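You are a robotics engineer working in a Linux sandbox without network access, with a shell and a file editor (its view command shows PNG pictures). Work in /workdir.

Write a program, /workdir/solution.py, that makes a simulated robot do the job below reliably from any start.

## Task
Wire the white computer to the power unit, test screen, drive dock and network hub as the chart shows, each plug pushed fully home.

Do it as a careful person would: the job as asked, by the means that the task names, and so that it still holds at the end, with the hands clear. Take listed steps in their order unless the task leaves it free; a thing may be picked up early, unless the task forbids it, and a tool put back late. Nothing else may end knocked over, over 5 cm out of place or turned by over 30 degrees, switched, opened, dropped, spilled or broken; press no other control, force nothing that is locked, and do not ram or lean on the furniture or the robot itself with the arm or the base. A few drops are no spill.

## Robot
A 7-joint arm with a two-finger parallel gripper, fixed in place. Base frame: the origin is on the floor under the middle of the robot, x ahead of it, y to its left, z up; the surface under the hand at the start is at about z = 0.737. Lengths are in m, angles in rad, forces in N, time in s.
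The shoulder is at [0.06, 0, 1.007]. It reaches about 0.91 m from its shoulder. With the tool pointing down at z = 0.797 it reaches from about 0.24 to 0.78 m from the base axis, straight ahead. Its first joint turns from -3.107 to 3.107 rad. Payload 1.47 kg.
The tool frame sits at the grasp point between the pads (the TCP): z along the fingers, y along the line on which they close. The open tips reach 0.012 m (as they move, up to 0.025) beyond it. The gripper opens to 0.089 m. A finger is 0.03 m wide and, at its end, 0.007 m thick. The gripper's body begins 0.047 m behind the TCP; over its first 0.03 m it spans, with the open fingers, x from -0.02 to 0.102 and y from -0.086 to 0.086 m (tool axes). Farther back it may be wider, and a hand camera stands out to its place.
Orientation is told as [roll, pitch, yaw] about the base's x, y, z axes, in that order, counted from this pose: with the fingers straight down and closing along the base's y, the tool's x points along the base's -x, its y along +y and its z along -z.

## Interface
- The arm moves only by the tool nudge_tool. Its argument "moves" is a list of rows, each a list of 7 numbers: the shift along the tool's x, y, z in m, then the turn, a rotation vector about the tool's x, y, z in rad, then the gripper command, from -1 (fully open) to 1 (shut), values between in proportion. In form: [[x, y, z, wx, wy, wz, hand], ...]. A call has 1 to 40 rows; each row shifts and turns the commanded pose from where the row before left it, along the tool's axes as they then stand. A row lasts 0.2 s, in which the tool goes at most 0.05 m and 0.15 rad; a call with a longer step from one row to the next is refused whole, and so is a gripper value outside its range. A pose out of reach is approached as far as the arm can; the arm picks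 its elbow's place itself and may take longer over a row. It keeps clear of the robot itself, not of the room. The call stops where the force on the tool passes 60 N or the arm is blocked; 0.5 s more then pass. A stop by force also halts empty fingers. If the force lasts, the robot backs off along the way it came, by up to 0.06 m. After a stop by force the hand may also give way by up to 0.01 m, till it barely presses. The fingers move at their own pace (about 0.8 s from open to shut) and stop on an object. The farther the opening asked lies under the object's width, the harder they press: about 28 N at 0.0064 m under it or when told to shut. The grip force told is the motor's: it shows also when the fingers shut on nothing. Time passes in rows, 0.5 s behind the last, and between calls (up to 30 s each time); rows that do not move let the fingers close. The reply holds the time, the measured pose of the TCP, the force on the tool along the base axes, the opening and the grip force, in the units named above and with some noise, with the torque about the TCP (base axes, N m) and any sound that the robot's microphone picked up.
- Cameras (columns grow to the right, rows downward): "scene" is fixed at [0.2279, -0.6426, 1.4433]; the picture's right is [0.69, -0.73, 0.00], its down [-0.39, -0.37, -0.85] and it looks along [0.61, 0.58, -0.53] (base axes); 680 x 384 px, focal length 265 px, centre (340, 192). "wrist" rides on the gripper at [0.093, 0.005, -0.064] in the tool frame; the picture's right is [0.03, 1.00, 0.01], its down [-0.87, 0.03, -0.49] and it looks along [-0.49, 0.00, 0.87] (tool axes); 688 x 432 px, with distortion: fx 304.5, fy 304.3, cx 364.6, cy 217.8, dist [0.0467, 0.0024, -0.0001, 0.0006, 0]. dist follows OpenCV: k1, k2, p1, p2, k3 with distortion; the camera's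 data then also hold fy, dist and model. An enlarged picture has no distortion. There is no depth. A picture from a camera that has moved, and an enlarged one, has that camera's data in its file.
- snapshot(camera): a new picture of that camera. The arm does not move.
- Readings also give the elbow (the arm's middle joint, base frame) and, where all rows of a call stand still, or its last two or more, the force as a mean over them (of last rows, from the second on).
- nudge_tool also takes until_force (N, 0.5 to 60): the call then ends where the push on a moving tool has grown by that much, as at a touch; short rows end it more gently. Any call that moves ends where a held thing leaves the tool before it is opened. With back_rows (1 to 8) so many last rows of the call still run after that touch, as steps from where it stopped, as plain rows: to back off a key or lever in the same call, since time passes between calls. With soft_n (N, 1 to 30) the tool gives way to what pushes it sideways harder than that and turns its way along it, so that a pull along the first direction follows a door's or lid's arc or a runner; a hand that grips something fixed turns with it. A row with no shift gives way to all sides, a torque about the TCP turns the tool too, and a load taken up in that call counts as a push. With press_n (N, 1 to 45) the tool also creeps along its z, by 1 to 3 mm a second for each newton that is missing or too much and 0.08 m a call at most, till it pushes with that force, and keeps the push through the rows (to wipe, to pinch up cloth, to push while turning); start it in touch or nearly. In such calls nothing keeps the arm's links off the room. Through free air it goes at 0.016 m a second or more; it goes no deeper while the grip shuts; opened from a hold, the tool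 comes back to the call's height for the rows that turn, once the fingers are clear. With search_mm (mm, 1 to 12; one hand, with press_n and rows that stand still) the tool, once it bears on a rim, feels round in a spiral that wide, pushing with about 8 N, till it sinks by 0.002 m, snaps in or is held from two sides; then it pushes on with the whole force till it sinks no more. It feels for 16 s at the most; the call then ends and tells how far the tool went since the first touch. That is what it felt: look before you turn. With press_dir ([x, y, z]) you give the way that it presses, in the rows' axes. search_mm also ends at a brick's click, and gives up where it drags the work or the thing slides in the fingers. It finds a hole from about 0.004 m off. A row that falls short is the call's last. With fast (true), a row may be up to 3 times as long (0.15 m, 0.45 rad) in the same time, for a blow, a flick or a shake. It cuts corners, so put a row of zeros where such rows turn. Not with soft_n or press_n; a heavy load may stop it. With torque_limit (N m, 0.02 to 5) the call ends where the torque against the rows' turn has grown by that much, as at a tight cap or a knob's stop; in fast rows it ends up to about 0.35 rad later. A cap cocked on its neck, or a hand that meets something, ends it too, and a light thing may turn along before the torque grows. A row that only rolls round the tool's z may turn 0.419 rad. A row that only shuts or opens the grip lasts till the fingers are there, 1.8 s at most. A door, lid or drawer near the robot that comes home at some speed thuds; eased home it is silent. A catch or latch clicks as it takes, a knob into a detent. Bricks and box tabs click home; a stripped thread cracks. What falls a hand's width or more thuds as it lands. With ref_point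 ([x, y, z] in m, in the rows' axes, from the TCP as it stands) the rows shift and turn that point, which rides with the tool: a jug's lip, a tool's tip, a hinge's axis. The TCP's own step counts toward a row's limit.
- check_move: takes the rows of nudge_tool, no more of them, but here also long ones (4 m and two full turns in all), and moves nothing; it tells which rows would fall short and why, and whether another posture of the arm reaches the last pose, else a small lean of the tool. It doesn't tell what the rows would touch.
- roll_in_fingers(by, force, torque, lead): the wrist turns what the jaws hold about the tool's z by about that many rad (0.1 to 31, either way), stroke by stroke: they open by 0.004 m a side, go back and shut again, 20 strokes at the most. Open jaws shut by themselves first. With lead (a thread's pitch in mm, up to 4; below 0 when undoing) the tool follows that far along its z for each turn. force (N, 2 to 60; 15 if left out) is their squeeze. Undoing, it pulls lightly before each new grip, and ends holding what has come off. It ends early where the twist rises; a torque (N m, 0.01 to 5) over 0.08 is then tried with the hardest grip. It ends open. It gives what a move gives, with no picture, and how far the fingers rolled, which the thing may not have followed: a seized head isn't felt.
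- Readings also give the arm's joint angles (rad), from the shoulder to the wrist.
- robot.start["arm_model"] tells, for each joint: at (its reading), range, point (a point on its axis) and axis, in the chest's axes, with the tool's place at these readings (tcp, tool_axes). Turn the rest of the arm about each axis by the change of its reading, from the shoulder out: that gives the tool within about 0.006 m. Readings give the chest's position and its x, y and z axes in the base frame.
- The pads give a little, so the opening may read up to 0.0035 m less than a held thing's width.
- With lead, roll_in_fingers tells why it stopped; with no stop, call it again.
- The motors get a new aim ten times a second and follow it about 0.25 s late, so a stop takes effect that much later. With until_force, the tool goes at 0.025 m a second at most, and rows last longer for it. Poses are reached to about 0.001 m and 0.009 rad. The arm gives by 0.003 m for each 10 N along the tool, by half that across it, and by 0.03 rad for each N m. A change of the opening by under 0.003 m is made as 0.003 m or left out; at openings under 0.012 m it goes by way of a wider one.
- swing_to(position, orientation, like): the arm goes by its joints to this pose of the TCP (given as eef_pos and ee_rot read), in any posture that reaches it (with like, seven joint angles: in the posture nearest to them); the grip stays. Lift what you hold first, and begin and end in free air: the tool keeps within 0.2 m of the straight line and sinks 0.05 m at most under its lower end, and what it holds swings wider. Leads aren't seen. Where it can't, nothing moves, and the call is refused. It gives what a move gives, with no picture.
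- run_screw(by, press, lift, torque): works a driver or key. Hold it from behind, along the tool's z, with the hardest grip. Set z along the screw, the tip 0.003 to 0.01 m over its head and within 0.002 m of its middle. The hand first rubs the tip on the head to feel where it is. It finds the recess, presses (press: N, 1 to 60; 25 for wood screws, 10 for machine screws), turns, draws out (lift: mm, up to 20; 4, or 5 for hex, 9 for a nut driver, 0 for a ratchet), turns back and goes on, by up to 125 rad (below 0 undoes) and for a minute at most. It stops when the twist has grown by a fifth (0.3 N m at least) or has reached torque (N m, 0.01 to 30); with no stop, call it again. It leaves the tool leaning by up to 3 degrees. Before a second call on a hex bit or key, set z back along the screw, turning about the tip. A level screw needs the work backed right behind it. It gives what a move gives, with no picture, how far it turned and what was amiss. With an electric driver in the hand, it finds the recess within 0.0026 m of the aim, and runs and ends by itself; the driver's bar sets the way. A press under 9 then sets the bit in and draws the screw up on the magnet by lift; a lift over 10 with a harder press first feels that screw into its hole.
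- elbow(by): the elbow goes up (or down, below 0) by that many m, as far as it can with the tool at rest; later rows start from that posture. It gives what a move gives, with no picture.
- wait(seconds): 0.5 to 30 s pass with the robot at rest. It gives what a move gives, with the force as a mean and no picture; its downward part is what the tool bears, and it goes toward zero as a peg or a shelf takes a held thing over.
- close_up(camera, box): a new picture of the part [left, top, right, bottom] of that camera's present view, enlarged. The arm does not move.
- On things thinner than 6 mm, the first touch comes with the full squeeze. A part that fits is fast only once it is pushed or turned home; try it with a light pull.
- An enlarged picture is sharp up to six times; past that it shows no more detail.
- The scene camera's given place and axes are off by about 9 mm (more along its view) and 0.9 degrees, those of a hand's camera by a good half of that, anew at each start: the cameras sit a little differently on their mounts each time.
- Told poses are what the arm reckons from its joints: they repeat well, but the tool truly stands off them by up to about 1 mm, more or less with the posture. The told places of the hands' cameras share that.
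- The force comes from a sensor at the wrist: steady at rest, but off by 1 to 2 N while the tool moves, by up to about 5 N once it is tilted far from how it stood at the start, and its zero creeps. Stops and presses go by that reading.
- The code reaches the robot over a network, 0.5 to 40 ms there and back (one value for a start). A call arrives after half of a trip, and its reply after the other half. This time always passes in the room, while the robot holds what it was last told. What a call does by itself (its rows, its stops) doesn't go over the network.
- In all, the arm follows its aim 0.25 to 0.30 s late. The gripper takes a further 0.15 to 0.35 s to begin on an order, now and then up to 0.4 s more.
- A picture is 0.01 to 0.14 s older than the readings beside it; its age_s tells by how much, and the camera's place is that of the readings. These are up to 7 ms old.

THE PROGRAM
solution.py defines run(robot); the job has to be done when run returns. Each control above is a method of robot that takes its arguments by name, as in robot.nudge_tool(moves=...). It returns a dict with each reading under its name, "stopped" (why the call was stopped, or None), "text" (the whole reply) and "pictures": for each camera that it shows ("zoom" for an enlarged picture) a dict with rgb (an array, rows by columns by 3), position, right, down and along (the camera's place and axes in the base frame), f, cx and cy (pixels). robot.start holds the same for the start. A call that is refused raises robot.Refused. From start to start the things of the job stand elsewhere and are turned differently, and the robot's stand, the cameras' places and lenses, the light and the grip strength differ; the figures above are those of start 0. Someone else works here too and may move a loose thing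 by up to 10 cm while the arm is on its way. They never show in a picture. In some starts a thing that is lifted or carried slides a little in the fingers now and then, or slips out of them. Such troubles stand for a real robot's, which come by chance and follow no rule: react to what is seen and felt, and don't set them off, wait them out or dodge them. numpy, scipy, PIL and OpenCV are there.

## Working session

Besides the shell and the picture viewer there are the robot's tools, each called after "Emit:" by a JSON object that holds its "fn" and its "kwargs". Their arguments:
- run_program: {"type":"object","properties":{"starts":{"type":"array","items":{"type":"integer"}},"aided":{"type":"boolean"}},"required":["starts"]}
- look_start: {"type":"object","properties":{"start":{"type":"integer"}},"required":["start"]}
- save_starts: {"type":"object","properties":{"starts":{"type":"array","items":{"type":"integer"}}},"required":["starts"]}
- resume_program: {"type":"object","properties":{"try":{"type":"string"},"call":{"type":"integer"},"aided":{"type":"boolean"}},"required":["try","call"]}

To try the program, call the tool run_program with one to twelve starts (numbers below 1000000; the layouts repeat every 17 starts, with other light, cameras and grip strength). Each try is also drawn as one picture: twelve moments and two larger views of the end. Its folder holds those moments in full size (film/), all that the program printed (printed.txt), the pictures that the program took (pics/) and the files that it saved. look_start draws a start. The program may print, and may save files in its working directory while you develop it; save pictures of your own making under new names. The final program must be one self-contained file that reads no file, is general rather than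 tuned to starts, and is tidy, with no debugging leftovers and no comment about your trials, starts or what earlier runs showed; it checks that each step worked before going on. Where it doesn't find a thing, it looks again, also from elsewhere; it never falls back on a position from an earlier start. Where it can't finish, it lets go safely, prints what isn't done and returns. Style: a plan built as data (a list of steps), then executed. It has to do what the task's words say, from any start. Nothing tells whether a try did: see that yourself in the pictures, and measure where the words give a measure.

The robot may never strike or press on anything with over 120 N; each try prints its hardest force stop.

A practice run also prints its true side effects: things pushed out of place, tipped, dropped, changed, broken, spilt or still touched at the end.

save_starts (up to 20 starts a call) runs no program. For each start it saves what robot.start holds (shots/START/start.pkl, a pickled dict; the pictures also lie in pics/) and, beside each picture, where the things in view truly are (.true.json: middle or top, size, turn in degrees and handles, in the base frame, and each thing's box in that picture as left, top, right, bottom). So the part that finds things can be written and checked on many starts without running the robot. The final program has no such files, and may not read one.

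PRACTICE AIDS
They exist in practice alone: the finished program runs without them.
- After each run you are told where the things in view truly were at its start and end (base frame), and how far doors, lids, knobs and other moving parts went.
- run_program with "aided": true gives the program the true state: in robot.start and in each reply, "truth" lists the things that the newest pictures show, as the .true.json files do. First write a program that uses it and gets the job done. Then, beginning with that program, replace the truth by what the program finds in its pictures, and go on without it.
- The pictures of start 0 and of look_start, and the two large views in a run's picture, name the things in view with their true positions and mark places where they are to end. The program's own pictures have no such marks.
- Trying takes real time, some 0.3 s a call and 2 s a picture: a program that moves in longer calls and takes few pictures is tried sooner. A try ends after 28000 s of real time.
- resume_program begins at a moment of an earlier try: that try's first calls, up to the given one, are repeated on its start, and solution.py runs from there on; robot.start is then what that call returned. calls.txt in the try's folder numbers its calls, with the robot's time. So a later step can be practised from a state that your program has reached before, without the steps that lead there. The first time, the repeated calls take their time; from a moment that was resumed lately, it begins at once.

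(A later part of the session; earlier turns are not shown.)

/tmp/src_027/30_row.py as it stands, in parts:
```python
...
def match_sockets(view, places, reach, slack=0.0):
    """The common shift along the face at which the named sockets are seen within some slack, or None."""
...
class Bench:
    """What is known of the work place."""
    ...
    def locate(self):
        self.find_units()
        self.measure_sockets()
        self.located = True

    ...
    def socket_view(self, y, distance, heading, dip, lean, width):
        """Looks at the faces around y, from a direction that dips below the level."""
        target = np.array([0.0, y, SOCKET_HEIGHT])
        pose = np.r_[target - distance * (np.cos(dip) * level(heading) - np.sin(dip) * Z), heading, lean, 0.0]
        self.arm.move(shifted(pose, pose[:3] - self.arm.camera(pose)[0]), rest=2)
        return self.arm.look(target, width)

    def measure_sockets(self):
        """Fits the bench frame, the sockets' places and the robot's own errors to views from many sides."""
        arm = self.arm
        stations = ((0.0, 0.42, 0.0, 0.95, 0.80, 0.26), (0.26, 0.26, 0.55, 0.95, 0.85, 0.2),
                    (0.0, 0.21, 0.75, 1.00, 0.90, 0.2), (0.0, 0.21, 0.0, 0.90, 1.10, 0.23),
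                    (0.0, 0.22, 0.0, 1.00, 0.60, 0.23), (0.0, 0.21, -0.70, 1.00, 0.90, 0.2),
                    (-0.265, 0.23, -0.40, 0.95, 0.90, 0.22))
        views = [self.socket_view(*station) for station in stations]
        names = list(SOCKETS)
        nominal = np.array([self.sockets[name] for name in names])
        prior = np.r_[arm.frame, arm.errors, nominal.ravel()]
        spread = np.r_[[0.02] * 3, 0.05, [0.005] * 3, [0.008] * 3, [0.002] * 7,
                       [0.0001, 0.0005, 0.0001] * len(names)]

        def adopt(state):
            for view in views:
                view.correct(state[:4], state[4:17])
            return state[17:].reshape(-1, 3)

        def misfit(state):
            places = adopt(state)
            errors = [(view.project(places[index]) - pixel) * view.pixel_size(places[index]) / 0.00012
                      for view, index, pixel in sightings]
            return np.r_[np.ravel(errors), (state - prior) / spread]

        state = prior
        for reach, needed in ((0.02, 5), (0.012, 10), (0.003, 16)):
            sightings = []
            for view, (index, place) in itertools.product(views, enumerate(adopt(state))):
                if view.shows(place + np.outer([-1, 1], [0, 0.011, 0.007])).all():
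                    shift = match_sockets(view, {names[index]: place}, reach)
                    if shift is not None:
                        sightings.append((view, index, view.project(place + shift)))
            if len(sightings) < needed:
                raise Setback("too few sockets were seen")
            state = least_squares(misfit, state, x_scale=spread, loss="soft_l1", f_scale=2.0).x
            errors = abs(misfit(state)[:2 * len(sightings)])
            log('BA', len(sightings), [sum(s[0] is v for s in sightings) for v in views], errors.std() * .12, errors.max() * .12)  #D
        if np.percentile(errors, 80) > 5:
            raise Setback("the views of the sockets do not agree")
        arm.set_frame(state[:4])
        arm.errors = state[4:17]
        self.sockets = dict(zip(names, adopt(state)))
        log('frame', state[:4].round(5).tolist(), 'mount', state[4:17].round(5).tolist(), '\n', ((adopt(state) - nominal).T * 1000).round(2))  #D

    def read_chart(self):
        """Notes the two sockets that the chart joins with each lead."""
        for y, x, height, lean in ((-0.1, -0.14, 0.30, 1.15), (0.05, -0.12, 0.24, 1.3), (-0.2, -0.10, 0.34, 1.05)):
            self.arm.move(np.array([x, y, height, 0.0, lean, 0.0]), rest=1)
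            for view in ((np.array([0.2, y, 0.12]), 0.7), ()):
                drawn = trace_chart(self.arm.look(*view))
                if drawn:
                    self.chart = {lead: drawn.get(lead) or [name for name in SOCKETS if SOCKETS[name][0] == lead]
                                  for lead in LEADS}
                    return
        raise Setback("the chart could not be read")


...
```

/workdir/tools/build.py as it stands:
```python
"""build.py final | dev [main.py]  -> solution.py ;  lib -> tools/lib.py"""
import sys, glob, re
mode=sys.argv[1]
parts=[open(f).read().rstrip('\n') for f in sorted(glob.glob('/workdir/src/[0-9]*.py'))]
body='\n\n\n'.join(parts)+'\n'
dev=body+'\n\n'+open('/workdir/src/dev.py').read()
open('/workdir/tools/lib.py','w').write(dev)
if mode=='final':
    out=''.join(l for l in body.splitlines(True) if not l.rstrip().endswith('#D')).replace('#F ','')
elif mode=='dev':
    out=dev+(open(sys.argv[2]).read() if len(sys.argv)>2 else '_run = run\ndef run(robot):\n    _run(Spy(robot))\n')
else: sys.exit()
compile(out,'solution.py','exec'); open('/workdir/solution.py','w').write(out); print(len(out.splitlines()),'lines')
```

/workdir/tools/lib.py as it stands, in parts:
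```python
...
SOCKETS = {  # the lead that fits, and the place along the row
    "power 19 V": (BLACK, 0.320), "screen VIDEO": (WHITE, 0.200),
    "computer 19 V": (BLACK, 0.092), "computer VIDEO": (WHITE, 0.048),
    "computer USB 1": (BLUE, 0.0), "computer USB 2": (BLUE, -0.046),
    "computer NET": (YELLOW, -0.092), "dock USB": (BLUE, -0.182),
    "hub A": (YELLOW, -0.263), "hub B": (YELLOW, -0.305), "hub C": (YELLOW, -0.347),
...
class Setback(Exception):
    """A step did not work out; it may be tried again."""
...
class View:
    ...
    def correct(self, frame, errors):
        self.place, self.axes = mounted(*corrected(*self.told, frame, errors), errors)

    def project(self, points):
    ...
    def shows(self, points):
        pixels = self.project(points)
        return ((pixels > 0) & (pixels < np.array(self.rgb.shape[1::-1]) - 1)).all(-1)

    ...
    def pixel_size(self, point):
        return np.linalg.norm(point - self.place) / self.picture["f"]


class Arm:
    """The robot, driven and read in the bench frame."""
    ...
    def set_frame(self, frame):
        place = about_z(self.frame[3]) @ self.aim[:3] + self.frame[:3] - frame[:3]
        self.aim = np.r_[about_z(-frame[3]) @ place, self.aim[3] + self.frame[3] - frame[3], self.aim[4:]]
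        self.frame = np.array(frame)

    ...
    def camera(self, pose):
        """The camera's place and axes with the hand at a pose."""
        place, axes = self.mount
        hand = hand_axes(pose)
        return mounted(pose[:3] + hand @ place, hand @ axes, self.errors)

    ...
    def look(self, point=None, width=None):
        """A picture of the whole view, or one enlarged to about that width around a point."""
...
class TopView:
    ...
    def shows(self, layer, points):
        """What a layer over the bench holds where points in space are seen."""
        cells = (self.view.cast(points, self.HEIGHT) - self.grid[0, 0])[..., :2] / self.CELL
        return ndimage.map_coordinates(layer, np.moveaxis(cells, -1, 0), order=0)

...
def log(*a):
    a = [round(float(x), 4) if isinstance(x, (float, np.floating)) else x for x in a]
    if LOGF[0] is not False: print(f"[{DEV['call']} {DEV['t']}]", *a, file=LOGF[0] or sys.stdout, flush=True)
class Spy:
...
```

```bash
cd /workdir; python3 - <<'E'
p='src/30_row.py'; s=open(p).read()
a=s.index('    def measure_sockets(self):'); b=s.index('    def read_chart(self):')
new='''    def measure_sockets(self):
        """Fits the bench frame, the sockets' places and the robot's own errors to views from many sides.

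        The joints may stir between a picture and its readings, so each view gets some play of its own.
        """
        arm = self.arm
        stations = ((0.0, 0.42, 0.0, 0.95, 0.80, 0.26), (0.26, 0.26, 0.55, 0.95, 0.85, 0.2),
                    (0.0, 0.21, 0.75, 1.00, 0.90, 0.2), (0.0, 0.23, 0.30, 1.00, 0.68, 0.23),
                    (0.0, 0.21, 0.0, 0.90, 1.10, 0.23), (0.0, 0.22, 0.0, 1.00, 0.68, 0.23),
                    (0.0, 0.22, -0.30, 0.90, 1.10, 0.23), (0.0, 0.21, -0.70, 1.00, 0.90, 0.2),
                    (-0.265, 0.23, -0.40, 0.95, 0.90, 0.22))
        views = [self.socket_view(*station) for station in stations]
        names = list(SOCKETS)
        prior = np.r_[arm.frame, arm.errors, np.ravel([self.sockets[name] for name in names]), [0] * 7 * len(views)]
        spread = np.r_[[0.02] * 3, 0.05, [0.005] * 3, [0.008] * 3, [0.002] * 7,
                       [0.0001, 0.0005, 0.0001] * len(names), [0.0005] * 7 * len(views)]

        def adopt(state):
            places, play = np.split(state[17:], [3 * len(names)])
            for view, own in zip(views, play.reshape(-1, 7)):
                view.correct(state[:4], state[4:17] + np.r_[np.zeros(6), own])
            return places.reshape(-1, 3)

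        def misfit(state):
            places = adopt(state)
            errors = [(view.project(places[index]) - pixel) * view.pixel_size(places[index]) / blur
                      for view, index, pixel in sightings]
            return np.r_[np.ravel(errors), (state - prior) / spread]

        state = prior
        for reach, needed, blur in ((0.02, 6, 0.00012), (0.012, 12, 0.00012), (0.003, 20, 0.00003)):
            sightings = []
            for view, (index, place) in itertools.product(views, enumerate(adopt(state))):
                if view.shows(place + np.outer([-1, 1], [0, 0.011, 0.007])).all():
                    shift = match_sockets(view, {names[index]: place}, reach)
                    if shift is not None:
                        sightings.append((view, index, view.project(place + shift)))
            if len(sightings) < needed:
                raise Setback("too few sockets were seen")
            state = least_squares(misfit, state, x_scale=spread, loss="soft_l1", f_scale=2.0).x
            errors = blur * abs(misfit(state)[:2 * len(sightings)])
            log('BA', len(sightings), [sum(s[0] is v for s in sightings) for v in views], errors.std() * 1000, errors.max() * 1000, state[2])  #D
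        if np.percentile(errors, 80) > 0.0004:
            raise Setback("the views of the sockets do not agree")
        arm.set_frame(state[:4])
        arm.errors = state[4:17]
        self.sockets = dict(zip(names, adopt(state)))
        log('frame', state[:4].round(5).tolist(), 'mount', state[4:17].round(5).tolist())  #D

'''
s=s[:a]+new+s[b:]
s=s.replace("self.arm.camera(pose)[0]), rest=2)\n        return self.arm.look(target, width)","self.arm.camera(pose)[0]), rest=6)\n        return self.arm.look(target, width)")
open(p,'w').write(s)
E
cat > /tmp/main.py <<'E'
def run(robot):
    robot=Spy(robot); bench=Bench(Arm(robot)); bench.locate(); bench.read_chart()
E
python3 tools/build.py dev /tmp/main.py; cat src/60_wire.py
```

```text
1578 lines
Loose = namedtuple("Loose", "pose socket tops")  # a plug on the bench, where it goes, and the views around it


class Wirer:
    """Takes up the leads and plugs them in."""

    def __init__(self, bench, hand):
        self.bench, self.hand, self.arm = bench, hand, bench.arm
        self.chance = np.random.default_rng(0)
        self.failures = Counter()  # for each lead, since the last thing that went well
        self.attempts = Counter()  # for each lead, since a plug of it last went in
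        self.rescues = Counter()  # for each lead, how often it was taken in hand to keep it from falling
        self.snapped = set()  # the sockets in which a plug was heard to snap home

    def survey(self, y):
        """Looks at the whole bench from high above a place along the row."""
        self.hand.rise(y)
        return TopView(*[self.arm.look(np.array([-0.13, side, 0.0]), 0.62) for side in (-0.2, 0.2)])

    def pair_up(self, lead, top):
        """The lead's loose plugs, each with the socket on its own side; the outer socket comes first."""
        bench = self.bench
        free = bench.waiting(lead)
        found = top.plugs(lead, [bench.sockets[name] for name in bench.chart[lead] if name not in free])[:len(free)]
        log('loose', [(round(float(s), 2), p[[0, 1, 3]].round(3)) for p, s in found])  #D
        pairs = []
        for (plug, _), (other, score) in zip(found, found[::-1]):
            leftward = plug[1] - other[1] if other is not plug and score > 0.8 else np.sin(plug[3])
            name = free[0] if leftward > 0 else free[-1]
            side = 0.8 if name == bench.chart[lead][0] else -0.8
            pairs.append((np.r_[plug[:3], wrap(plug[3] - side) + side, plug[4:]], name))
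        return sorted(pairs, key=lambda pair: -abs(SOCKETS[pair[1]][1]))

    def two_views(self, place, heading, distance):
        """Pictures of a place from above, taken that far ahead and behind along a heading."""
        aside = distance * level(heading)
        middle = np.array([min(place[0], -0.02 - abs(aside[0])), place[1].clip(-0.3, 0.27), 0.235])
        views = []
        for eye in (middle + aside, middle - aside):
            self.hand.hover(eye, place)
            views.append(self.arm.look(place, 0.15))
        return views

    def inspect(self, lead, plug, top):
        """Looks at a loose plug from its sides, and also from its ends unless it lies flat.

        Gives its pose, or None, and the top views around it.
        """
        views = self.two_views(plug[:3], plug[3] + np.pi / 2, 0.07)
        best = fit_loose(views, lead, plug, top.view.place)
        if best is not None and lead != BLACK and abs(best[2] - plug[2]) + 0.01 * abs(best[5]) > 0.001:
            best = fit_roll(views + self.two_views(best[:3], best[3], 0.09), lead, best)
        tops = [TopView(view) for view in views]
        for each in (top, *tops) if best is not None else ():
            each.hide_tip(lead, best)
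        return best, tops

    def threaded(self, lead, plug, top):
        """Whether the cord runs under a lead that is wired further along and would be looped round it."""
        line = np.r_[[plug.pose[:3]], top.cord(lead, cord_end(plug.pose), self.bench.anchor(lead))]
        way = np.linspace(plug.pose[:3], self.bench.sockets[plug.socket] * Y - 0.06 * X, 25)
        barriers = [other for other in (BLACK, WHITE) if self.bench.is_wired(other) and top.crosses(other, way)]
        return lead in (BLUE, YELLOW) and any(
            top.crosses(other, line) or all(close.crosses(other, line) for close in plug.tops) for other in barriers)

    def wired_cords(self, lead, top, whole=False):
        """Where the cords of the other leads hang from their sockets, or where all of those cords lie."""
        cords = top.others(lead, among=[other for other in LEADS if self.bench.anchor(other) is not None])
        return ndimage.binary_dilation(cords & (whole or top.grid[..., 0] > -0.11), iterations=2)

    def endangered(self, lead, top):
        """A loose lead that rides on this one's cord and has been carried to the bench's edge, or None."""
        anchor = self.bench.anchor(lead)
        for other in LEADS if anchor is not None or self.attempts[lead] else ():
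            if (other != lead and self.bench.anchor(other) is None and self.rescues[other] < 4 and top.at_brink(other)
                    and top.crosses(other, top.cord(lead, top.thickest(lead) if anchor is None else anchor))):
                log('*endangered', other.name[:3])  #D
                self.rescues[other] += 1
                return other
        return None

    def regard(self, lead, hold):
        """Looks how the plug sits in the fingers."""
        arm = self.arm
        if not hold.gauge(lead, arm.grip_width()):
            raise Setback("the plug slipped in the fingers")
        plug = hold.plug(arm.pose())
        seen, share = fit_plug([arm.look(plug[:3], 0.1)], lead, plug, [0.004, 0.0005, 1e-4, 0.005, 0.005, 0.005])
        log('regard', (about_z(-plug[3]) @ (seen - plug)[:3] * 1000).round(1), (seen - plug)[3:], share, versus(lead, seen))  #D
        if share < (0.6 if np.linalg.norm((seen - plug)[:3]) > 0.0025 else 0.3):
            raise Setback("the plug sits askew in the fingers")
        return Hold(arm.pose(), seen)

    def gap(self, name):
        """Looks how far the plug stands out of a socket; infinite if no plug is seen in it."""
        plug = np.r_[self.bench.sockets[name] + SEAT, 0, 0, 0]
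        seen, share = fit_plug([self.arm.look(plug[:3], 0.1)], SOCKETS[name][0], plug,
                               [0.005, 0.001, 1e-4, 0.05, 0.005, 0.005], seated=True)
        log('gap', name, ((seen - plug)[:3] * 1000).round(1), seen[3], share, versus(SOCKETS[name][0], plug))  #D
        return plug[0] - seen[0] if share > 0.5 else np.inf

    def insert(self, lead, hold, carry, name):
        """Carries the held plug to its socket and pushes it in; tells whether it went in.

        A plug that meets the rim is tried at places around; one that jams in the mouth is shifted or rolled a little,
        or left there for a better grip if it is deep enough to stay.
        """
        seat = self.bench.sockets[name] + SEAT
        front = seat - (lead.tip[0] + 0.012) * X
        ready = hold.pose(front)
        self.hand.carry([*carry, np.r_[ready[:2], CARRY_HEIGHT - 0.015, ready[3:]], ready])
        options = {"rim": [0 * Z, -Z, Z, -Y, Y, -2 * Z, 2 * Z],
                   "mouth": [(0.0, 0.0), (0.001, 0.0), (0.0, 0.12), (0.0, -0.12), (-0.001, 0.0)]}
        while all(options.values()):
            hold, (rise, roll) = self.regard(lead, hold), options["mouth"][0]
            home = hold.pose(seat + 0.0015 * options["rim"][0] + rise * Z, roll)
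            again = bool(rise or roll)
            outcome = self.hand.push(home, lead.tip[0] + 0.002, lead.tip[0], firmly=again)
            if outcome != "snap": log('*' + outcome, round(self.arm.grip_width() * 1000, 1))  #D
            if outcome == "snap":
                self.snapped.add(name)
            lodged = outcome == "mouth" and again and home[0] - self.arm.pose()[0] < lead.tip[0] - 0.0028
            if outcome == "snap" or lodged or (outcome == "stuck" and self.gap(name) < lead.tip[0] / 2):
                self.hand.let_go()
                return True
            self.arm.move(hold.pose(front, roll), ready, step=0.005, rest=2)
            if outcome == "stuck":
                break
            options["mouth" if again else outcome].pop(0)
        return False

    def lay_out(self, lead, plug, hold, top):
        """Lays the held plug down in the open, near where it was taken up, if the arm can."""
        hand = self.hand
        back = [np.r_[pose[:2], CARRY_HEIGHT, pose[3:]] for pose in hand.way_back]
        for place in open_places(lead, plug.pose, top, self.bench.sockets[plug.socket], self.bench.anchor(lead))[:30:3]:
            down = hold.pose(np.r_[place[:2], lead.height / 2 + 0.002], heading=plug.pose[3])
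            above = np.r_[down[:2], CARRY_HEIGHT, down[3:]]
            if hand.has_room([above, shifted(down, 0.003 * Z)], 0.035) and self.arm.can_move(*back, above, down):
                hand.carry([*back, above])
                self.arm.move(down, step=0.01, until_force=5)
                hand.let_go()
                log('*laid out', (place - plug.pose[:3])[:2].round(2))  #D
                return

    def confirm(self, name):
        """Notes and tells whether a socket has its plug fully home, pressing on one that stands out or did not snap."""
        gap = self.gap(name)
        for least in (0.0005, 0.0011):
            if gap < 0.0045 and (gap > least or name not in self.snapped):
                if self.hand.press_home(self.bench.sockets[name], max(gap, 0.001)):
                    self.snapped.add(name)
                gap = self.gap(name)
        if gap < 0.0016:
            if name not in self.bench.plugged: log('SEATED', name, '[', round(gap * 1000, 1))  #D
            self.bench.plugged.add(name)
        else:
            log('*LOST', name, gap)  #D
            self.bench.plugged.discard(name)
            self.snapped.discard(name)
        return name in self.bench.plugged

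    def plug_in(self, lead, plug, top):
        """Takes a plug and plugs it in, if the hand can get at it."""
        hand, arm = self.hand, self.arm
        seat = self.bench.sockets[plug.socket] + SEAT
        for grasp, opening in grasps(lead, plug.pose, plug.tops):
            route = hand.route(grasp, opening, Hold(grasp, plug.pose).pose(seat))
            if route:
                break
        else:
            log('*no grasp')  #D
            return False
        if opening < lead.width + 0.0055 or grasp[5]: log('*high', round(grasp[5], 2) or '')  #D
        approach, carry = route
        hand.reach([*approach, shifted(grasp, 0.04 * (Z - np.tan(grasp[5]) * level(grasp[3] + np.pi / 2)))], opening)
        seen, share = fit_plug([arm.look(plug.pose[:3], 0.1)], lead, plug.pose,
                               [0.003, 0.002, 1e-4, 0.05, 0.005, 0.005])
        log('hover', (seen - plug.pose).round(4), share)  #D
        if share < 0.35 or np.linalg.norm((seen - plug.pose)[:3]) > 0.003:
            raise Setback("the plug is no longer where it was")
        width = hand.close_on(grasp + (seen - plug.pose) * [1, 1, 0, 1, 0, 0])
        hold = Hold(arm.pose(), seen)
        log('closed', width)  #D
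        if abs(width - lead.height) < min(0.001, abs(width - lead.width)):
            hand.let_go()
            return self.turn_over(lead, plug)
        squarely = hold.gauge(lead, width)
        if abs(hold.twist) > 0.03: log('*twist', round(hold.twist, 2))  #D
        if not (squarely and self.insert(lead, self.regard(lead, hold), carry, plug.socket)):
            log('*width', width)  #D
            self.lay_out(lead, plug, hold, top)
            raise Setback("the plug did not go in" if squarely else "the plug sat askew in the fingers")
        if not self.confirm(plug.socket):
            raise Setback("the plug is not home")
        return True

    def slide(self, lead, plug, top, by_side):
        """Slides a plug into the open, by its side or by its top, and turns it towards the units, if the hand can."""
        hand, pose = self.hand, plug.pose
        if pose[2] > 0.016:
            return False
        shifts = open_places(lead, pose, top, self.bench.sockets[plug.socket], self.bench.anchor(lead)) - pose[:3]
        turn = pose[3].clip(-1.3, 1.3) - pose[3]
        wired = self.wired_cords(lead, top, whole=covered(lead, pose, plug.tops))
        if by_side:
            starts = list(rakes(lead, pose, plug.tops))
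        else:
            starts = [(start, None) for start in presses(lead, pose, plug.tops) if hand.has_room([start], 0.0)]
            first = self.chance.integers(min(4 * self.attempts[lead], len(starts) // 2) + 1)
            starts = starts[first:first + 30]
        strokes = []
        for start, way in starts:
            for rank, shift in enumerate(shifts[::3]):
                stop = np.r_[pose[:3] + shift + about_z(turn) @ (start - pose)[:3], start[3] + turn, start[4:]]
                track = np.linspace(finger_ends(start), finger_ends(stop), 25)
                if ((way is None or shift @ way > 0.85 * np.linalg.norm(shift))
                        and not top.shows(wired, track[6:]).any() and not top.shows(wired, track.mean(1)).any()):
                    strokes.append((rank if by_side else 0, start, stop))
                    break
        for _, start, stop in sorted(strokes, key=lambda stroke: stroke[0]):
            if hand.come_over(start, stop, RAKE_OPENING if by_side else 0.0):
                log('*rake' if by_side else '*slide', lead.name[:3], pose[[0, 1, 3]].round(2), (stop - start)[:2].round(2), start[3:5].round(2))  #D
                (hand.rake if by_side else hand.rub)(start, stop)
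                return True
        return False

    def turn_over(self, lead, plug):
        """Takes a plug that stands on its side by its top and tips it over, if the hand can get at it."""
        hand, arm = self.hand, self.arm
        heading, opening = wrap(2 * plug.pose[3]) / 2, lead.height + 0.01
        grasp = pinch_pose(np.r_[plug.pose[:2], lead.width - 0.008] - 0.012 * level(heading), heading, 0.25)
        approach = [np.r_[min(grasp[0], -0.1), grasp[1], 0.14, grasp[3:]], shifted(grasp, 0.04 * Z)]
        for way in (-1, 1) if self.attempts[lead] % 2 else (1, -1):
            aside = way * level(heading - np.pi / 2)
            foot = np.r_[plug.pose[:2], 0.0] + lead.height / 2 * aside
            arc = [np.r_[foot + Rotation.from_rotvec(roll * level(heading)).apply(grasp[:3] - foot) + rise * Z,
                         grasp[3:5], roll] for roll, rise in np.linspace([0.0, 0.003], [0.95 * way, 0.009], 5)]
            away = shifted(arc[-1], 0.02 * aside)
            if hand.has_room([*approach, grasp, *arc, away], opening) and arm.can_move(*approach, grasp, *arc, away):
                log('*turn over', way)  #D
                hand.reach(approach, opening)
                hand.close_on(grasp)
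                hand.carry(arc)
                arm.grip(opening)
                arm.move(away, step=0.005, until_force=6)
                hand.let_go()
                return True
        return False

    def draw_out(self, lead, plugs, top, aloft=False):
        """Pulls a lead along by its cord, away from the first of the plugs or from one that is out of sight.

        A cord that hangs from its socket over the bench's edge is swung to the side instead.
        Drawn aloft, the plug comes off a cord beneath it on which it is hooked.
        Close to the units, the hand only has room if it takes the cord at a slant.
        """
        hand, anchor = self.hand, self.bench.anchor(lead)
        ends = [cord_end(plug) for plug in plugs] + ([] if anchor is None else [anchor])
        line = top.cord(lead, *ends[:2]) if plugs else top.cord(lead, ends[0] if ends else top.thickest(lead))[::-1]
        others, wired = top.others(lead), self.wired_cords(lead, top)
        hanging = anchor is not None and line[:, 0].min() < BENCH_FRONT + (0.015 if plugs else 0.06)
        indices = range(self.chance.integers(2, 5), len(line) - 2)
        for slant, index, lean in itertools.product((0.0, 0.4), indices[:6] if aloft else indices, (0.7, 0.3)):
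            heading = np.arctan2(*(line[index + 1] - line[index - 1])[1::-1])
            pinch = pinch_pose(np.r_[line[index, :2], 0.0008], (1 - slant) * wrap(2 * heading) / 2, lean)
            if hanging:
                side = np.sign(self.bench.sockets[self.bench.waiting(lead)[0]][1] - anchor[1])
                aside = np.clip(1.2 * np.linalg.norm(line[index] - anchor) - 0.1, 0.07, 0.15)
                goal, turn, lift = np.array([-0.14, anchor[1] + aside * side]), -1.3 * side - heading, 0.03
            else:
                front = -0.2 if anchor is not None else line[index, 0] - line[:, 0].min() + BENCH_FRONT + 0.06
                pull, lift = (0.025 * level(heading) - 0.06 * X, 0.085) if aloft else (0.07 * level(heading), 0.015)
                goal, turn = (line[index] + pull)[:2].clip([min(front, -0.1), -0.3], [-0.1, 0.3]), 0.0
            stop = pinch_pose(np.r_[goal, 0.002], pinch[3] + turn, lean)
            approach = [np.r_[min(pinch[0], -0.1), pinch[1], 0.14, pinch[3:]], shifted(pinch, 0.05 * Z)]
            drag = [shifted(pinch, lift * (Z + 0.15 * level(heading))), shifted(stop, lift * Z), stop]
            sweep = finger_sweep(pinch, 0.0, CORD_OPENING)
            track = np.linspace(sweep, sweep + np.r_[goal - line[index, :2], 0], 9)
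            if (top.shows(top.masks[lead], line[index - 1:index + 2]).mean() > 0.5
                    and line[index, 0] > BENCH_FRONT + 0.015 and np.linalg.norm(goal - line[index, :2]) > 0.025
                    and not top.shows(others, sweep).any()
                    and not top.shows(wired, track[-1] if aloft else track).any()
                    and hand.has_room([*approach, pinch, *np.linspace(*drag[:2], 8)], CORD_OPENING + 0.006)
                    and self.arm.can_move(*approach, pinch, *drag)):
                log('*swing' if hanging else '*aloft' if aloft else '*drag', lead.name[:3], index, slant or '', line[index, :2].round(2), (goal - line[index, :2]).round(2))  #D
                hand.reach(approach, CORD_OPENING)
                if hand.close_on(pinch) > CORD_WIDTH + 0.001:
                    raise Setback("the fingers caught more than the cord")
                if not self.arm.move(*drag, step=0.02, until_force=14 if aloft else 6):
                    self.arm.move(np.r_[self.arm.aim[:2], stop[2] + 0.01, self.arm.aim[3:]], step=0.02, until_force=6)
                hand.let_go()
                return True
        return False

    def rearrange(self, lead, awkward, buried, top, attempts):
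        """Applies the first remedy that the hand can carry out; their order varies once the usual one has failed."""
        turns = [partial(self.turn_over, lead, plug) for plug in awkward if abs(plug.pose[5]) > ON_ITS_SIDE]
        moves = [*(partial(self.slide, lead, plug, top, by_side) for by_side in (True, False) for plug in awkward),
                 partial(self.draw_out, lead, [plug.pose for plug in buried + awkward], top),
                 *(partial(self.draw_out, lead, [plug.pose], top, aloft=True) for plug in buried)]
        if attempts > 1:
            self.chance.shuffle(turns)
            self.chance.shuffle(moves)
        moves += [partial(self.slide, lead, plug, top, False) for plug in buried]
        if attempts > 5:
            self.chance.shuffle(moves)
        return any(remedy() for remedy in (turns + moves if attempts % 3 < 2 else moves + turns))

    def advance(self, lead):
        """Plugs in one end of a lead, or moves a lead so that this can be done; failures vary the way."""
        bench, failures, attempts = self.bench, self.failures[lead], self.attempts[lead]
        side = np.sign(sum(SOCKETS[name][1] for name in bench.chart[lead]))
        top = self.survey(side * (0.1, 0.2, -0.05)[failures % 3])
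        lead = self.endangered(lead, top) or lead  # one plug in its socket keeps a lead from falling
        pairs = self.pair_up(lead, top)
        awkward, buried, unseen = [], [], 2 - len(pairs)
        for guess, name in pairs:
            pose, tops = self.inspect(lead, guess, top)
            if pose is None:
                log('*no plug')  #D
                unseen += 1
                continue
            if np.linalg.norm(pose[:3] - bench.sockets[name] - SEAT) < 0.01 and self.confirm(name):
                return True
            plug = Loose(pose, name, tops)
            if covered(lead, pose, tops) or self.threaded(lead, plug, top):
                log('*covered' if covered(lead, pose, tops) else '*threaded')  #D
                buried.append(plug)
            elif failures % 3 < 2 and abs(pose[5]) < ON_ITS_SIDE and self.plug_in(lead, plug, top):
                return True
            else:
                if abs(pose[5]) > 0.5: log('*roll', pose[5])  #D
                awkward.append(plug)
                if abs(pose[3]) > 2.2 and attempts < 2:  # work on the other end would push it over the edge
                    break
        overhanging = unseen > 0 and bench.anchor(lead) is None and top.at_brink(lead)
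        return overhanging and self.draw_out(lead, [], top) or self.rearrange(lead, awkward, buried, top, attempts)

    def work_on(self, lead):
        """Takes one step with a lead and keeps count of the steps that led nowhere."""
        waiting = self.bench.waiting(lead)
        self.bench.checked = advanced = False
        try:
            advanced = self.advance(lead)
        finally:
            self.failures[lead] = 0 if advanced else self.failures[lead] + 1
            self.attempts[lead] = self.attempts[lead] + 1 if waiting == self.bench.waiting(lead) else 0
        if not advanced:
            raise Setback("the lead cannot be got at")

    def check_plugs(self):
        """Looks at every plug from above, since later work may have tugged at it."""
        self.hand.rise()
        for name in [name for name in SOCKETS if name in self.bench.plugged]:
            seat = self.bench.sockets[name] + SEAT
            self.hand.hover(np.array([-0.03, seat[1], 0.18]), seat)
            self.confirm(name)
        self.bench.checked = True
```

```bash
cd /workdir; python3 tools/build.py dev
```

```text
1579 lines
```

Emit:
{"fn": "run_program", "kwargs": {"starts": [13603,15300,15303,15307,15308,15313,15314,15315]}}

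```text
start 13603: the program ran to its end; ended at 812 s after 564 calls; force stops 0; side effects: none; picture: runs/065_start13603/film.png
truly, at the start (base frame, m): black lead middle [0.551, 0.273, 0.739]; black plug middle [0.463, 0.441, 0.742], turned 55.0 degrees; black plug middle [0.551, 0.083, 0.742], turned 162.0 degrees; yellow lead middle [0.504, 0.177, 0.739]; yellow plug middle [0.464, 0.36, 0.742], turned 31.0 degrees; yellow plug middle [0.435, 0.016, 0.742], turned 130.0 degrees; white lead middle [0.514, 0.428, 0.74]; white plug middle [0.495, 0.589, 0.741], turned 11.0 degrees; white plug middle [0.522, 0.265, 0.742], turned 176.0 degrees; blue lead middle [0.611, 0.143, 0.739]; blue plug middle [0.586, 0.3, 0.741], turned 10.0 degrees; blue plug middle [0.604, -0.012, 0.741], turned 167.0 degrees
truly, at the end (base frame, m): black lead middle [0.556, 0.44, 0.751]; black plug middle [0.647, 0.559, 0.772], turned -92.0 degrees; black plug middle [0.635, 0.331, 0.772], turned -93.0 degrees; yellow lead middle [0.53, 0.052, 0.758]; yellow plug middle [0.627, 0.147, 0.772], turned -93.0 degrees; yellow plug middle [0.616, -0.065, 0.772], turned -93.0 degrees; white lead middle [0.561, 0.383, 0.757]; white plug middle [0.641, 0.439, 0.772], turned -93.0 degrees; white plug middle [0.633, 0.287, 0.772], turned -93.0 degrees; blue lead middle [0.543, 0.136, 0.76]; blue plug middle [0.627, 0.193, 0.772], turned -93.0 degrees; blue plug middle [0.62, 0.057, 0.771], turned -93.0 degrees
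All eight plugs are home.

start 15300: the program ran to its end; ended at 622 s after 450 calls; force stops 0; side effects: none; picture: runs/065_start15300/film.png
truly, at the start (base frame, m): black lead middle [0.476, 0.215, 0.74]; black plug middle [0.589, 0.363, 0.743], turned -46.0 degrees; black plug middle [0.443, 0.025, 0.743], turned -175.0 degrees; yellow lead middle [0.598, 0.096, 0.74]; yellow plug middle [0.649, 0.278, 0.744], turned -31.0 degrees; yellow plug middle [0.569, -0.097, 0.743], turned 166.0 degrees; white lead middle [0.621, 0.245, 0.74]; white plug middle [0.61, 0.409, 0.742], turned 4.0 degrees; white plug middle [0.634, 0.081, 0.742], turned -175.0 degrees; blue lead middle [0.577, 0.086, 0.74]; blue plug middle [0.561, 0.238, 0.742], turned 24.0 degrees; blue plug middle [0.508, -0.041, 0.742], turned 122.0 degrees
truly, at the end (base frame, m): black lead middle [0.623, 0.376, 0.755]; black plug middle [0.73, 0.463, 0.773], turned -101.0 degrees; black plug middle [0.686, 0.239, 0.773], turned -102.0 degrees; yellow lead middle [0.546, -0.02, 0.755]; yellow plug middle [0.651, 0.058, 0.773], turned -101.0 degrees; yellow plug middle [0.61, -0.151, 0.773], turned -101.0 degrees; white lead middle [0.613, 0.287, 0.755]; white plug middle [0.707, 0.345, 0.773], turned -102.0 degrees; white plug middle [0.677, 0.196, 0.773], turned -101.0 degrees; blue lead middle [0.566, 0.058, 0.761]; blue plug middle [0.658, 0.104, 0.772], turned -101.0 degrees; blue plug middle [0.632, -0.03, 0.773], turned -101.0 degrees
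All eight plugs are home.

start 15303: the program ran to its end; ended at 868 s after 611 calls; force stops 0; side effects: none; picture: runs/065_start15303/film.png
truly, at the start (base frame, m): black lead middle [0.552, 0.273, 0.739]; black plug middle [0.463, 0.439, 0.742], turned 57.0 degrees; black plug middle [0.551, 0.083, 0.742], turned 161.0 degrees; yellow lead middle [0.505, 0.177, 0.739]; yellow plug middle [0.464, 0.36, 0.742], turned 31.0 degrees; yellow plug middle [0.435, 0.018, 0.742], turned 128.0 degrees; white lead middle [0.511, 0.425, 0.74]; white plug middle [0.495, 0.585, 0.741], turned 7.0 degrees; white plug middle [0.518, 0.265, 0.742], turned 172.0 degrees; blue lead middle [0.612, 0.143, 0.739]; blue plug middle [0.587, 0.299, 0.741], turned 10.0 degrees; blue plug middle [0.604, -0.012, 0.741], turned 165.0 degrees
truly, at the end (base frame, m): black lead middle [0.556, 0.441, 0.751]; black plug middle [0.647, 0.559, 0.772], turned -93.0 degrees; black plug middle [0.635, 0.331, 0.771], turned -92.0 degrees; yellow lead middle [0.53, 0.053, 0.758]; yellow plug middle [0.627, 0.147, 0.772], turned -93.0 degrees; yellow plug middle [0.616, -0.065, 0.772], turned -94.0 degrees; white lead middle [0.561, 0.383, 0.756]; white plug middle [0.64, 0.439, 0.771], turned -93.0 degrees; white plug middle [0.632, 0.287, 0.772], turned -93.0 degrees; blue lead middle [0.543, 0.135, 0.759]; blue plug middle [0.628, 0.194, 0.771], turned -93.0 degrees; blue plug middle [0.62, 0.058, 0.772], turned -93.0 degrees
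All eight plugs are home.

start 15307: the program ran to its end; ended at 626 s after 442 calls; force stops 1, the hardest at 60 N; side effects: none; picture: runs/065_start15307/film.png
truly, at the start (base frame, m): black lead middle [0.463, 0.375, 0.75]; black plug middle [0.407, 0.564, 0.753], turned 27.0 degrees; black plug middle [0.454, 0.181, 0.753], turned 168.0 degrees; yellow lead middle [0.557, 0.206, 0.752]; yellow plug middle [0.628, 0.384, 0.753], turned -8.0 degrees; yellow plug middle [0.432, 0.062, 0.753], turned 140.0 degrees; white lead middle [0.55, 0.33, 0.75]; white plug middle [0.494, 0.485, 0.752], turned 20.0 degrees; white plug middle [0.606, 0.176, 0.752], turned -160.0 degrees; blue lead middle [0.593, 0.136, 0.75]; blue plug middle [0.586, 0.295, 0.753], turned -2.0 degrees; blue plug middle [0.611, -0.023, 0.752], turned -173.0 degrees; cream top shell middle [0.589, -0.409, 0.752], turned -82.0 degrees; blue circuit board middle [0.768, -0.33, 0.767], turned -54.0 degrees; rib rest middle [0.77, -0.333, 0.752], turned -54.0 degrees
truly, at the end (base frame, m): black lead middle [0.534, 0.424, 0.764]; black plug middle [0.614, 0.541, 0.783], turned -85.0 degrees; black plug middle [0.634, 0.314, 0.783], turned -85.0 degrees; yellow lead middle [0.569, 0.026, 0.767]; yellow plug middle [0.651, 0.131, 0.783], turned -85.0 degrees; yellow plug middle [0.67, -0.082, 0.783], turned -85.0 degrees; white lead middle [0.553, 0.345, 0.767]; white plug middle [0.624, 0.421, 0.782], turned -85.0 degrees; white plug middle [0.637, 0.269, 0.783], turned -85.0 degrees; blue lead middle [0.571, 0.105, 0.77]; blue plug middle [0.645, 0.176, 0.783], turned -85.0 degrees; blue plug middle [0.657, 0.041, 0.783], turned -85.0 degrees
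All eight plugs are home.

start 15308: the program ran to its end; ended at 915 s after 624 calls; force stops 0; side effects: none; picture: runs/065_start15308/film.png
truly, at the start (base frame, m): black lead middle [0.52, 0.286, 0.75]; black plug middle [0.581, 0.445, 0.753], turned -53.0 degrees; black plug middle [0.517, 0.095, 0.753], turned 174.0 degrees; yellow lead middle [0.352, 0.235, 0.744]; yellow plug middle [0.424, 0.385, 0.754], turned -62.0 degrees; yellow plug middle [0.393, 0.052, 0.754], turned -152.0 degrees; white lead middle [0.475, 0.394, 0.75]; white plug middle [0.529, 0.533, 0.753], turned -38.0 degrees; white plug middle [0.51, 0.241, 0.753], turned -153.0 degrees; blue lead middle [0.588, 0.087, 0.75]; blue plug middle [0.588, 0.246, 0.752], turned 6.0 degrees; blue plug middle [0.56, -0.069, 0.752], turned 164.0 degrees
truly, at the end (base frame, m): black lead middle [0.551, 0.457, 0.766]; black plug middle [0.647, 0.555, 0.783], turned -94.0 degrees; black plug middle [0.629, 0.328, 0.783], turned -95.0 degrees; yellow lead middle [0.517, 0.051, 0.769]; yellow plug middle [0.617, 0.144, 0.783], turned -94.0 degrees; yellow plug middle [0.6, -0.068, 0.783], turned -95.0 degrees; white lead middle [0.55, 0.373, 0.77]; white plug middle [0.637, 0.435, 0.782], turned -94.0 degrees; white plug middle [0.626, 0.284, 0.783], turned -95.0 degrees; blue lead middle [0.533, 0.135, 0.771]; blue plug middle [0.618, 0.19, 0.783], turned -95.0 degrees; blue plug middle [0.608, 0.054, 0.783], turned -94.0 degrees
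All eight plugs are home.

start 15313: the program ran to its end; ended at 728 s after 495 calls; force stops 0; side effects: none; picture: runs/065_start15313/film.png
truly, at the start (base frame, m): black lead middle [0.417, 0.29, 0.746]; black plug middle [0.328, 0.468, 0.747], turned 30.0 degrees; black plug middle [0.471, 0.1, 0.747], turned -170.0 degrees; yellow lead middle [0.477, 0.214, 0.745]; yellow plug middle [0.425, 0.399, 0.748], turned -2.0 degrees; yellow plug middle [0.522, 0.025, 0.748], turned -172.0 degrees; white lead middle [0.383, 0.402, 0.744]; white plug middle [0.376, 0.566, 0.747], turned 3.0 degrees; white plug middle [0.39, 0.237, 0.747], turned -177.0 degrees; blue lead middle [0.49, 0.082, 0.746]; blue plug middle [0.523, 0.238, 0.747], turned -7.0 degrees; blue plug middle [0.464, -0.075, 0.746], turned -179.0 degrees
truly, at the end (base frame, m): black lead middle [0.429, 0.466, 0.76]; black plug middle [0.51, 0.581, 0.777], turned -86.0 degrees; black plug middle [0.527, 0.353, 0.777], turned -86.0 degrees; yellow lead middle [0.458, 0.06, 0.763]; yellow plug middle [0.542, 0.17, 0.778], turned -86.0 degrees; yellow plug middle [0.558, -0.042, 0.777], turned -86.0 degrees; white lead middle [0.443, 0.386, 0.761]; white plug middle [0.519, 0.461, 0.777], turned -86.0 degrees; white plug middle [0.53, 0.309, 0.776], turned -85.0 degrees; blue lead middle [0.461, 0.15, 0.765]; blue plug middle [0.537, 0.216, 0.778], turned -86.0 degrees; blue plug middle [0.547, 0.08, 0.777], turned -86.0 degrees
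All eight plugs are home.

start 15314: the program ran to its end; ended at 572 s after 414 calls; force stops 0; side effects: none; picture: runs/065_start15314/film.png
truly, at the start (base frame, m): black lead middle [0.252, 0.384, 0.749]; black plug middle [0.182, 0.568, 0.752], turned 13.0 degrees; black plug middle [0.272, 0.191, 0.752], turned 179.0 degrees; yellow lead middle [0.455, 0.206, 0.75]; yellow plug middle [0.348, 0.368, 0.752], turned 41.0 degrees; yellow plug middle [0.496, 0.023, 0.752], turned 172.0 degrees; white lead middle [0.361, 0.399, 0.749]; white plug middle [0.358, 0.561, 0.751], turned 7.0 degrees; white plug middle [0.315, 0.248, 0.751], turned 160.0 degrees; blue lead middle [0.439, 0.279, 0.748]; blue plug middle [0.428, 0.436, 0.751], turned 15.0 degrees; blue plug middle [0.433, 0.126, 0.751], turned -174.0 degrees; contact cleaner can middle [0.422, -0.179, 0.833], turned -148.0 degrees
truly, at the end (base frame, m): black lead middle [0.33, 0.539, 0.763]; black plug middle [0.391, 0.669, 0.781], turned -76.0 degrees; black plug middle [0.447, 0.449, 0.781], turned -76.0 degrees; yellow lead middle [0.439, 0.168, 0.769]; yellow plug middle [0.495, 0.271, 0.782], turned -76.0 degrees; yellow plug middle [0.547, 0.064, 0.781], turned -76.0 degrees; white lead middle [0.36, 0.465, 0.763]; white plug middle [0.42, 0.553, 0.781], turned -76.0 degrees; white plug middle [0.458, 0.406, 0.782], turned -75.0 degrees; blue lead middle [0.429, 0.223, 0.763]; blue plug middle [0.481, 0.315, 0.781], turned -76.0 degrees; blue plug middle [0.515, 0.183, 0.781], turned -76.0 degrees
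All eight plugs are home.

start 15315: the program ran to its end; ended at 536 s after 385 calls; force stops 0; side effects: none; picture: runs/065_start15315/film.png
truly, at the start (base frame, m): black lead middle [0.494, 0.222, 0.747]; black plug middle [0.53, 0.394, 0.75], turned -44.0 degrees; black plug middle [0.507, 0.031, 0.75], turned 172.0 degrees; yellow lead middle [0.421, -0.003, 0.747]; yellow plug middle [0.464, 0.185, 0.75], turned -16.0 degrees; yellow plug middle [0.469, -0.174, 0.75], turned -125.0 degrees; white lead middle [0.585, 0.136, 0.747]; white plug middle [0.564, 0.298, 0.749], turned 19.0 degrees; white plug middle [0.596, -0.028, 0.749], turned -175.0 degrees; blue lead middle [0.56, -0.026, 0.747]; blue plug middle [0.563, 0.134, 0.749], turned -1.0 degrees; blue plug middle [0.557, -0.185, 0.749], turned 179.0 degrees
truly, at the end (base frame, m): black lead middle [0.556, 0.347, 0.763]; black plug middle [0.646, 0.456, 0.78], turned -90.0 degrees; black plug middle [0.646, 0.228, 0.78], turned -90.0 degrees; yellow lead middle [0.556, -0.055, 0.766]; yellow plug middle [0.647, 0.044, 0.78], turned -90.0 degrees; yellow plug middle [0.647, -0.169, 0.78], turned -91.0 degrees; white lead middle [0.565, 0.266, 0.763]; white plug middle [0.646, 0.336, 0.78], turned -90.0 degrees; white plug middle [0.646, 0.184, 0.78], turned -90.0 degrees; blue lead middle [0.564, 0.028, 0.768]; blue plug middle [0.645, 0.09, 0.78], turned -90.0 degrees; blue plug middle [0.645, -0.046, 0.78], turned -90.0 degrees
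All eight plugs are home.
```

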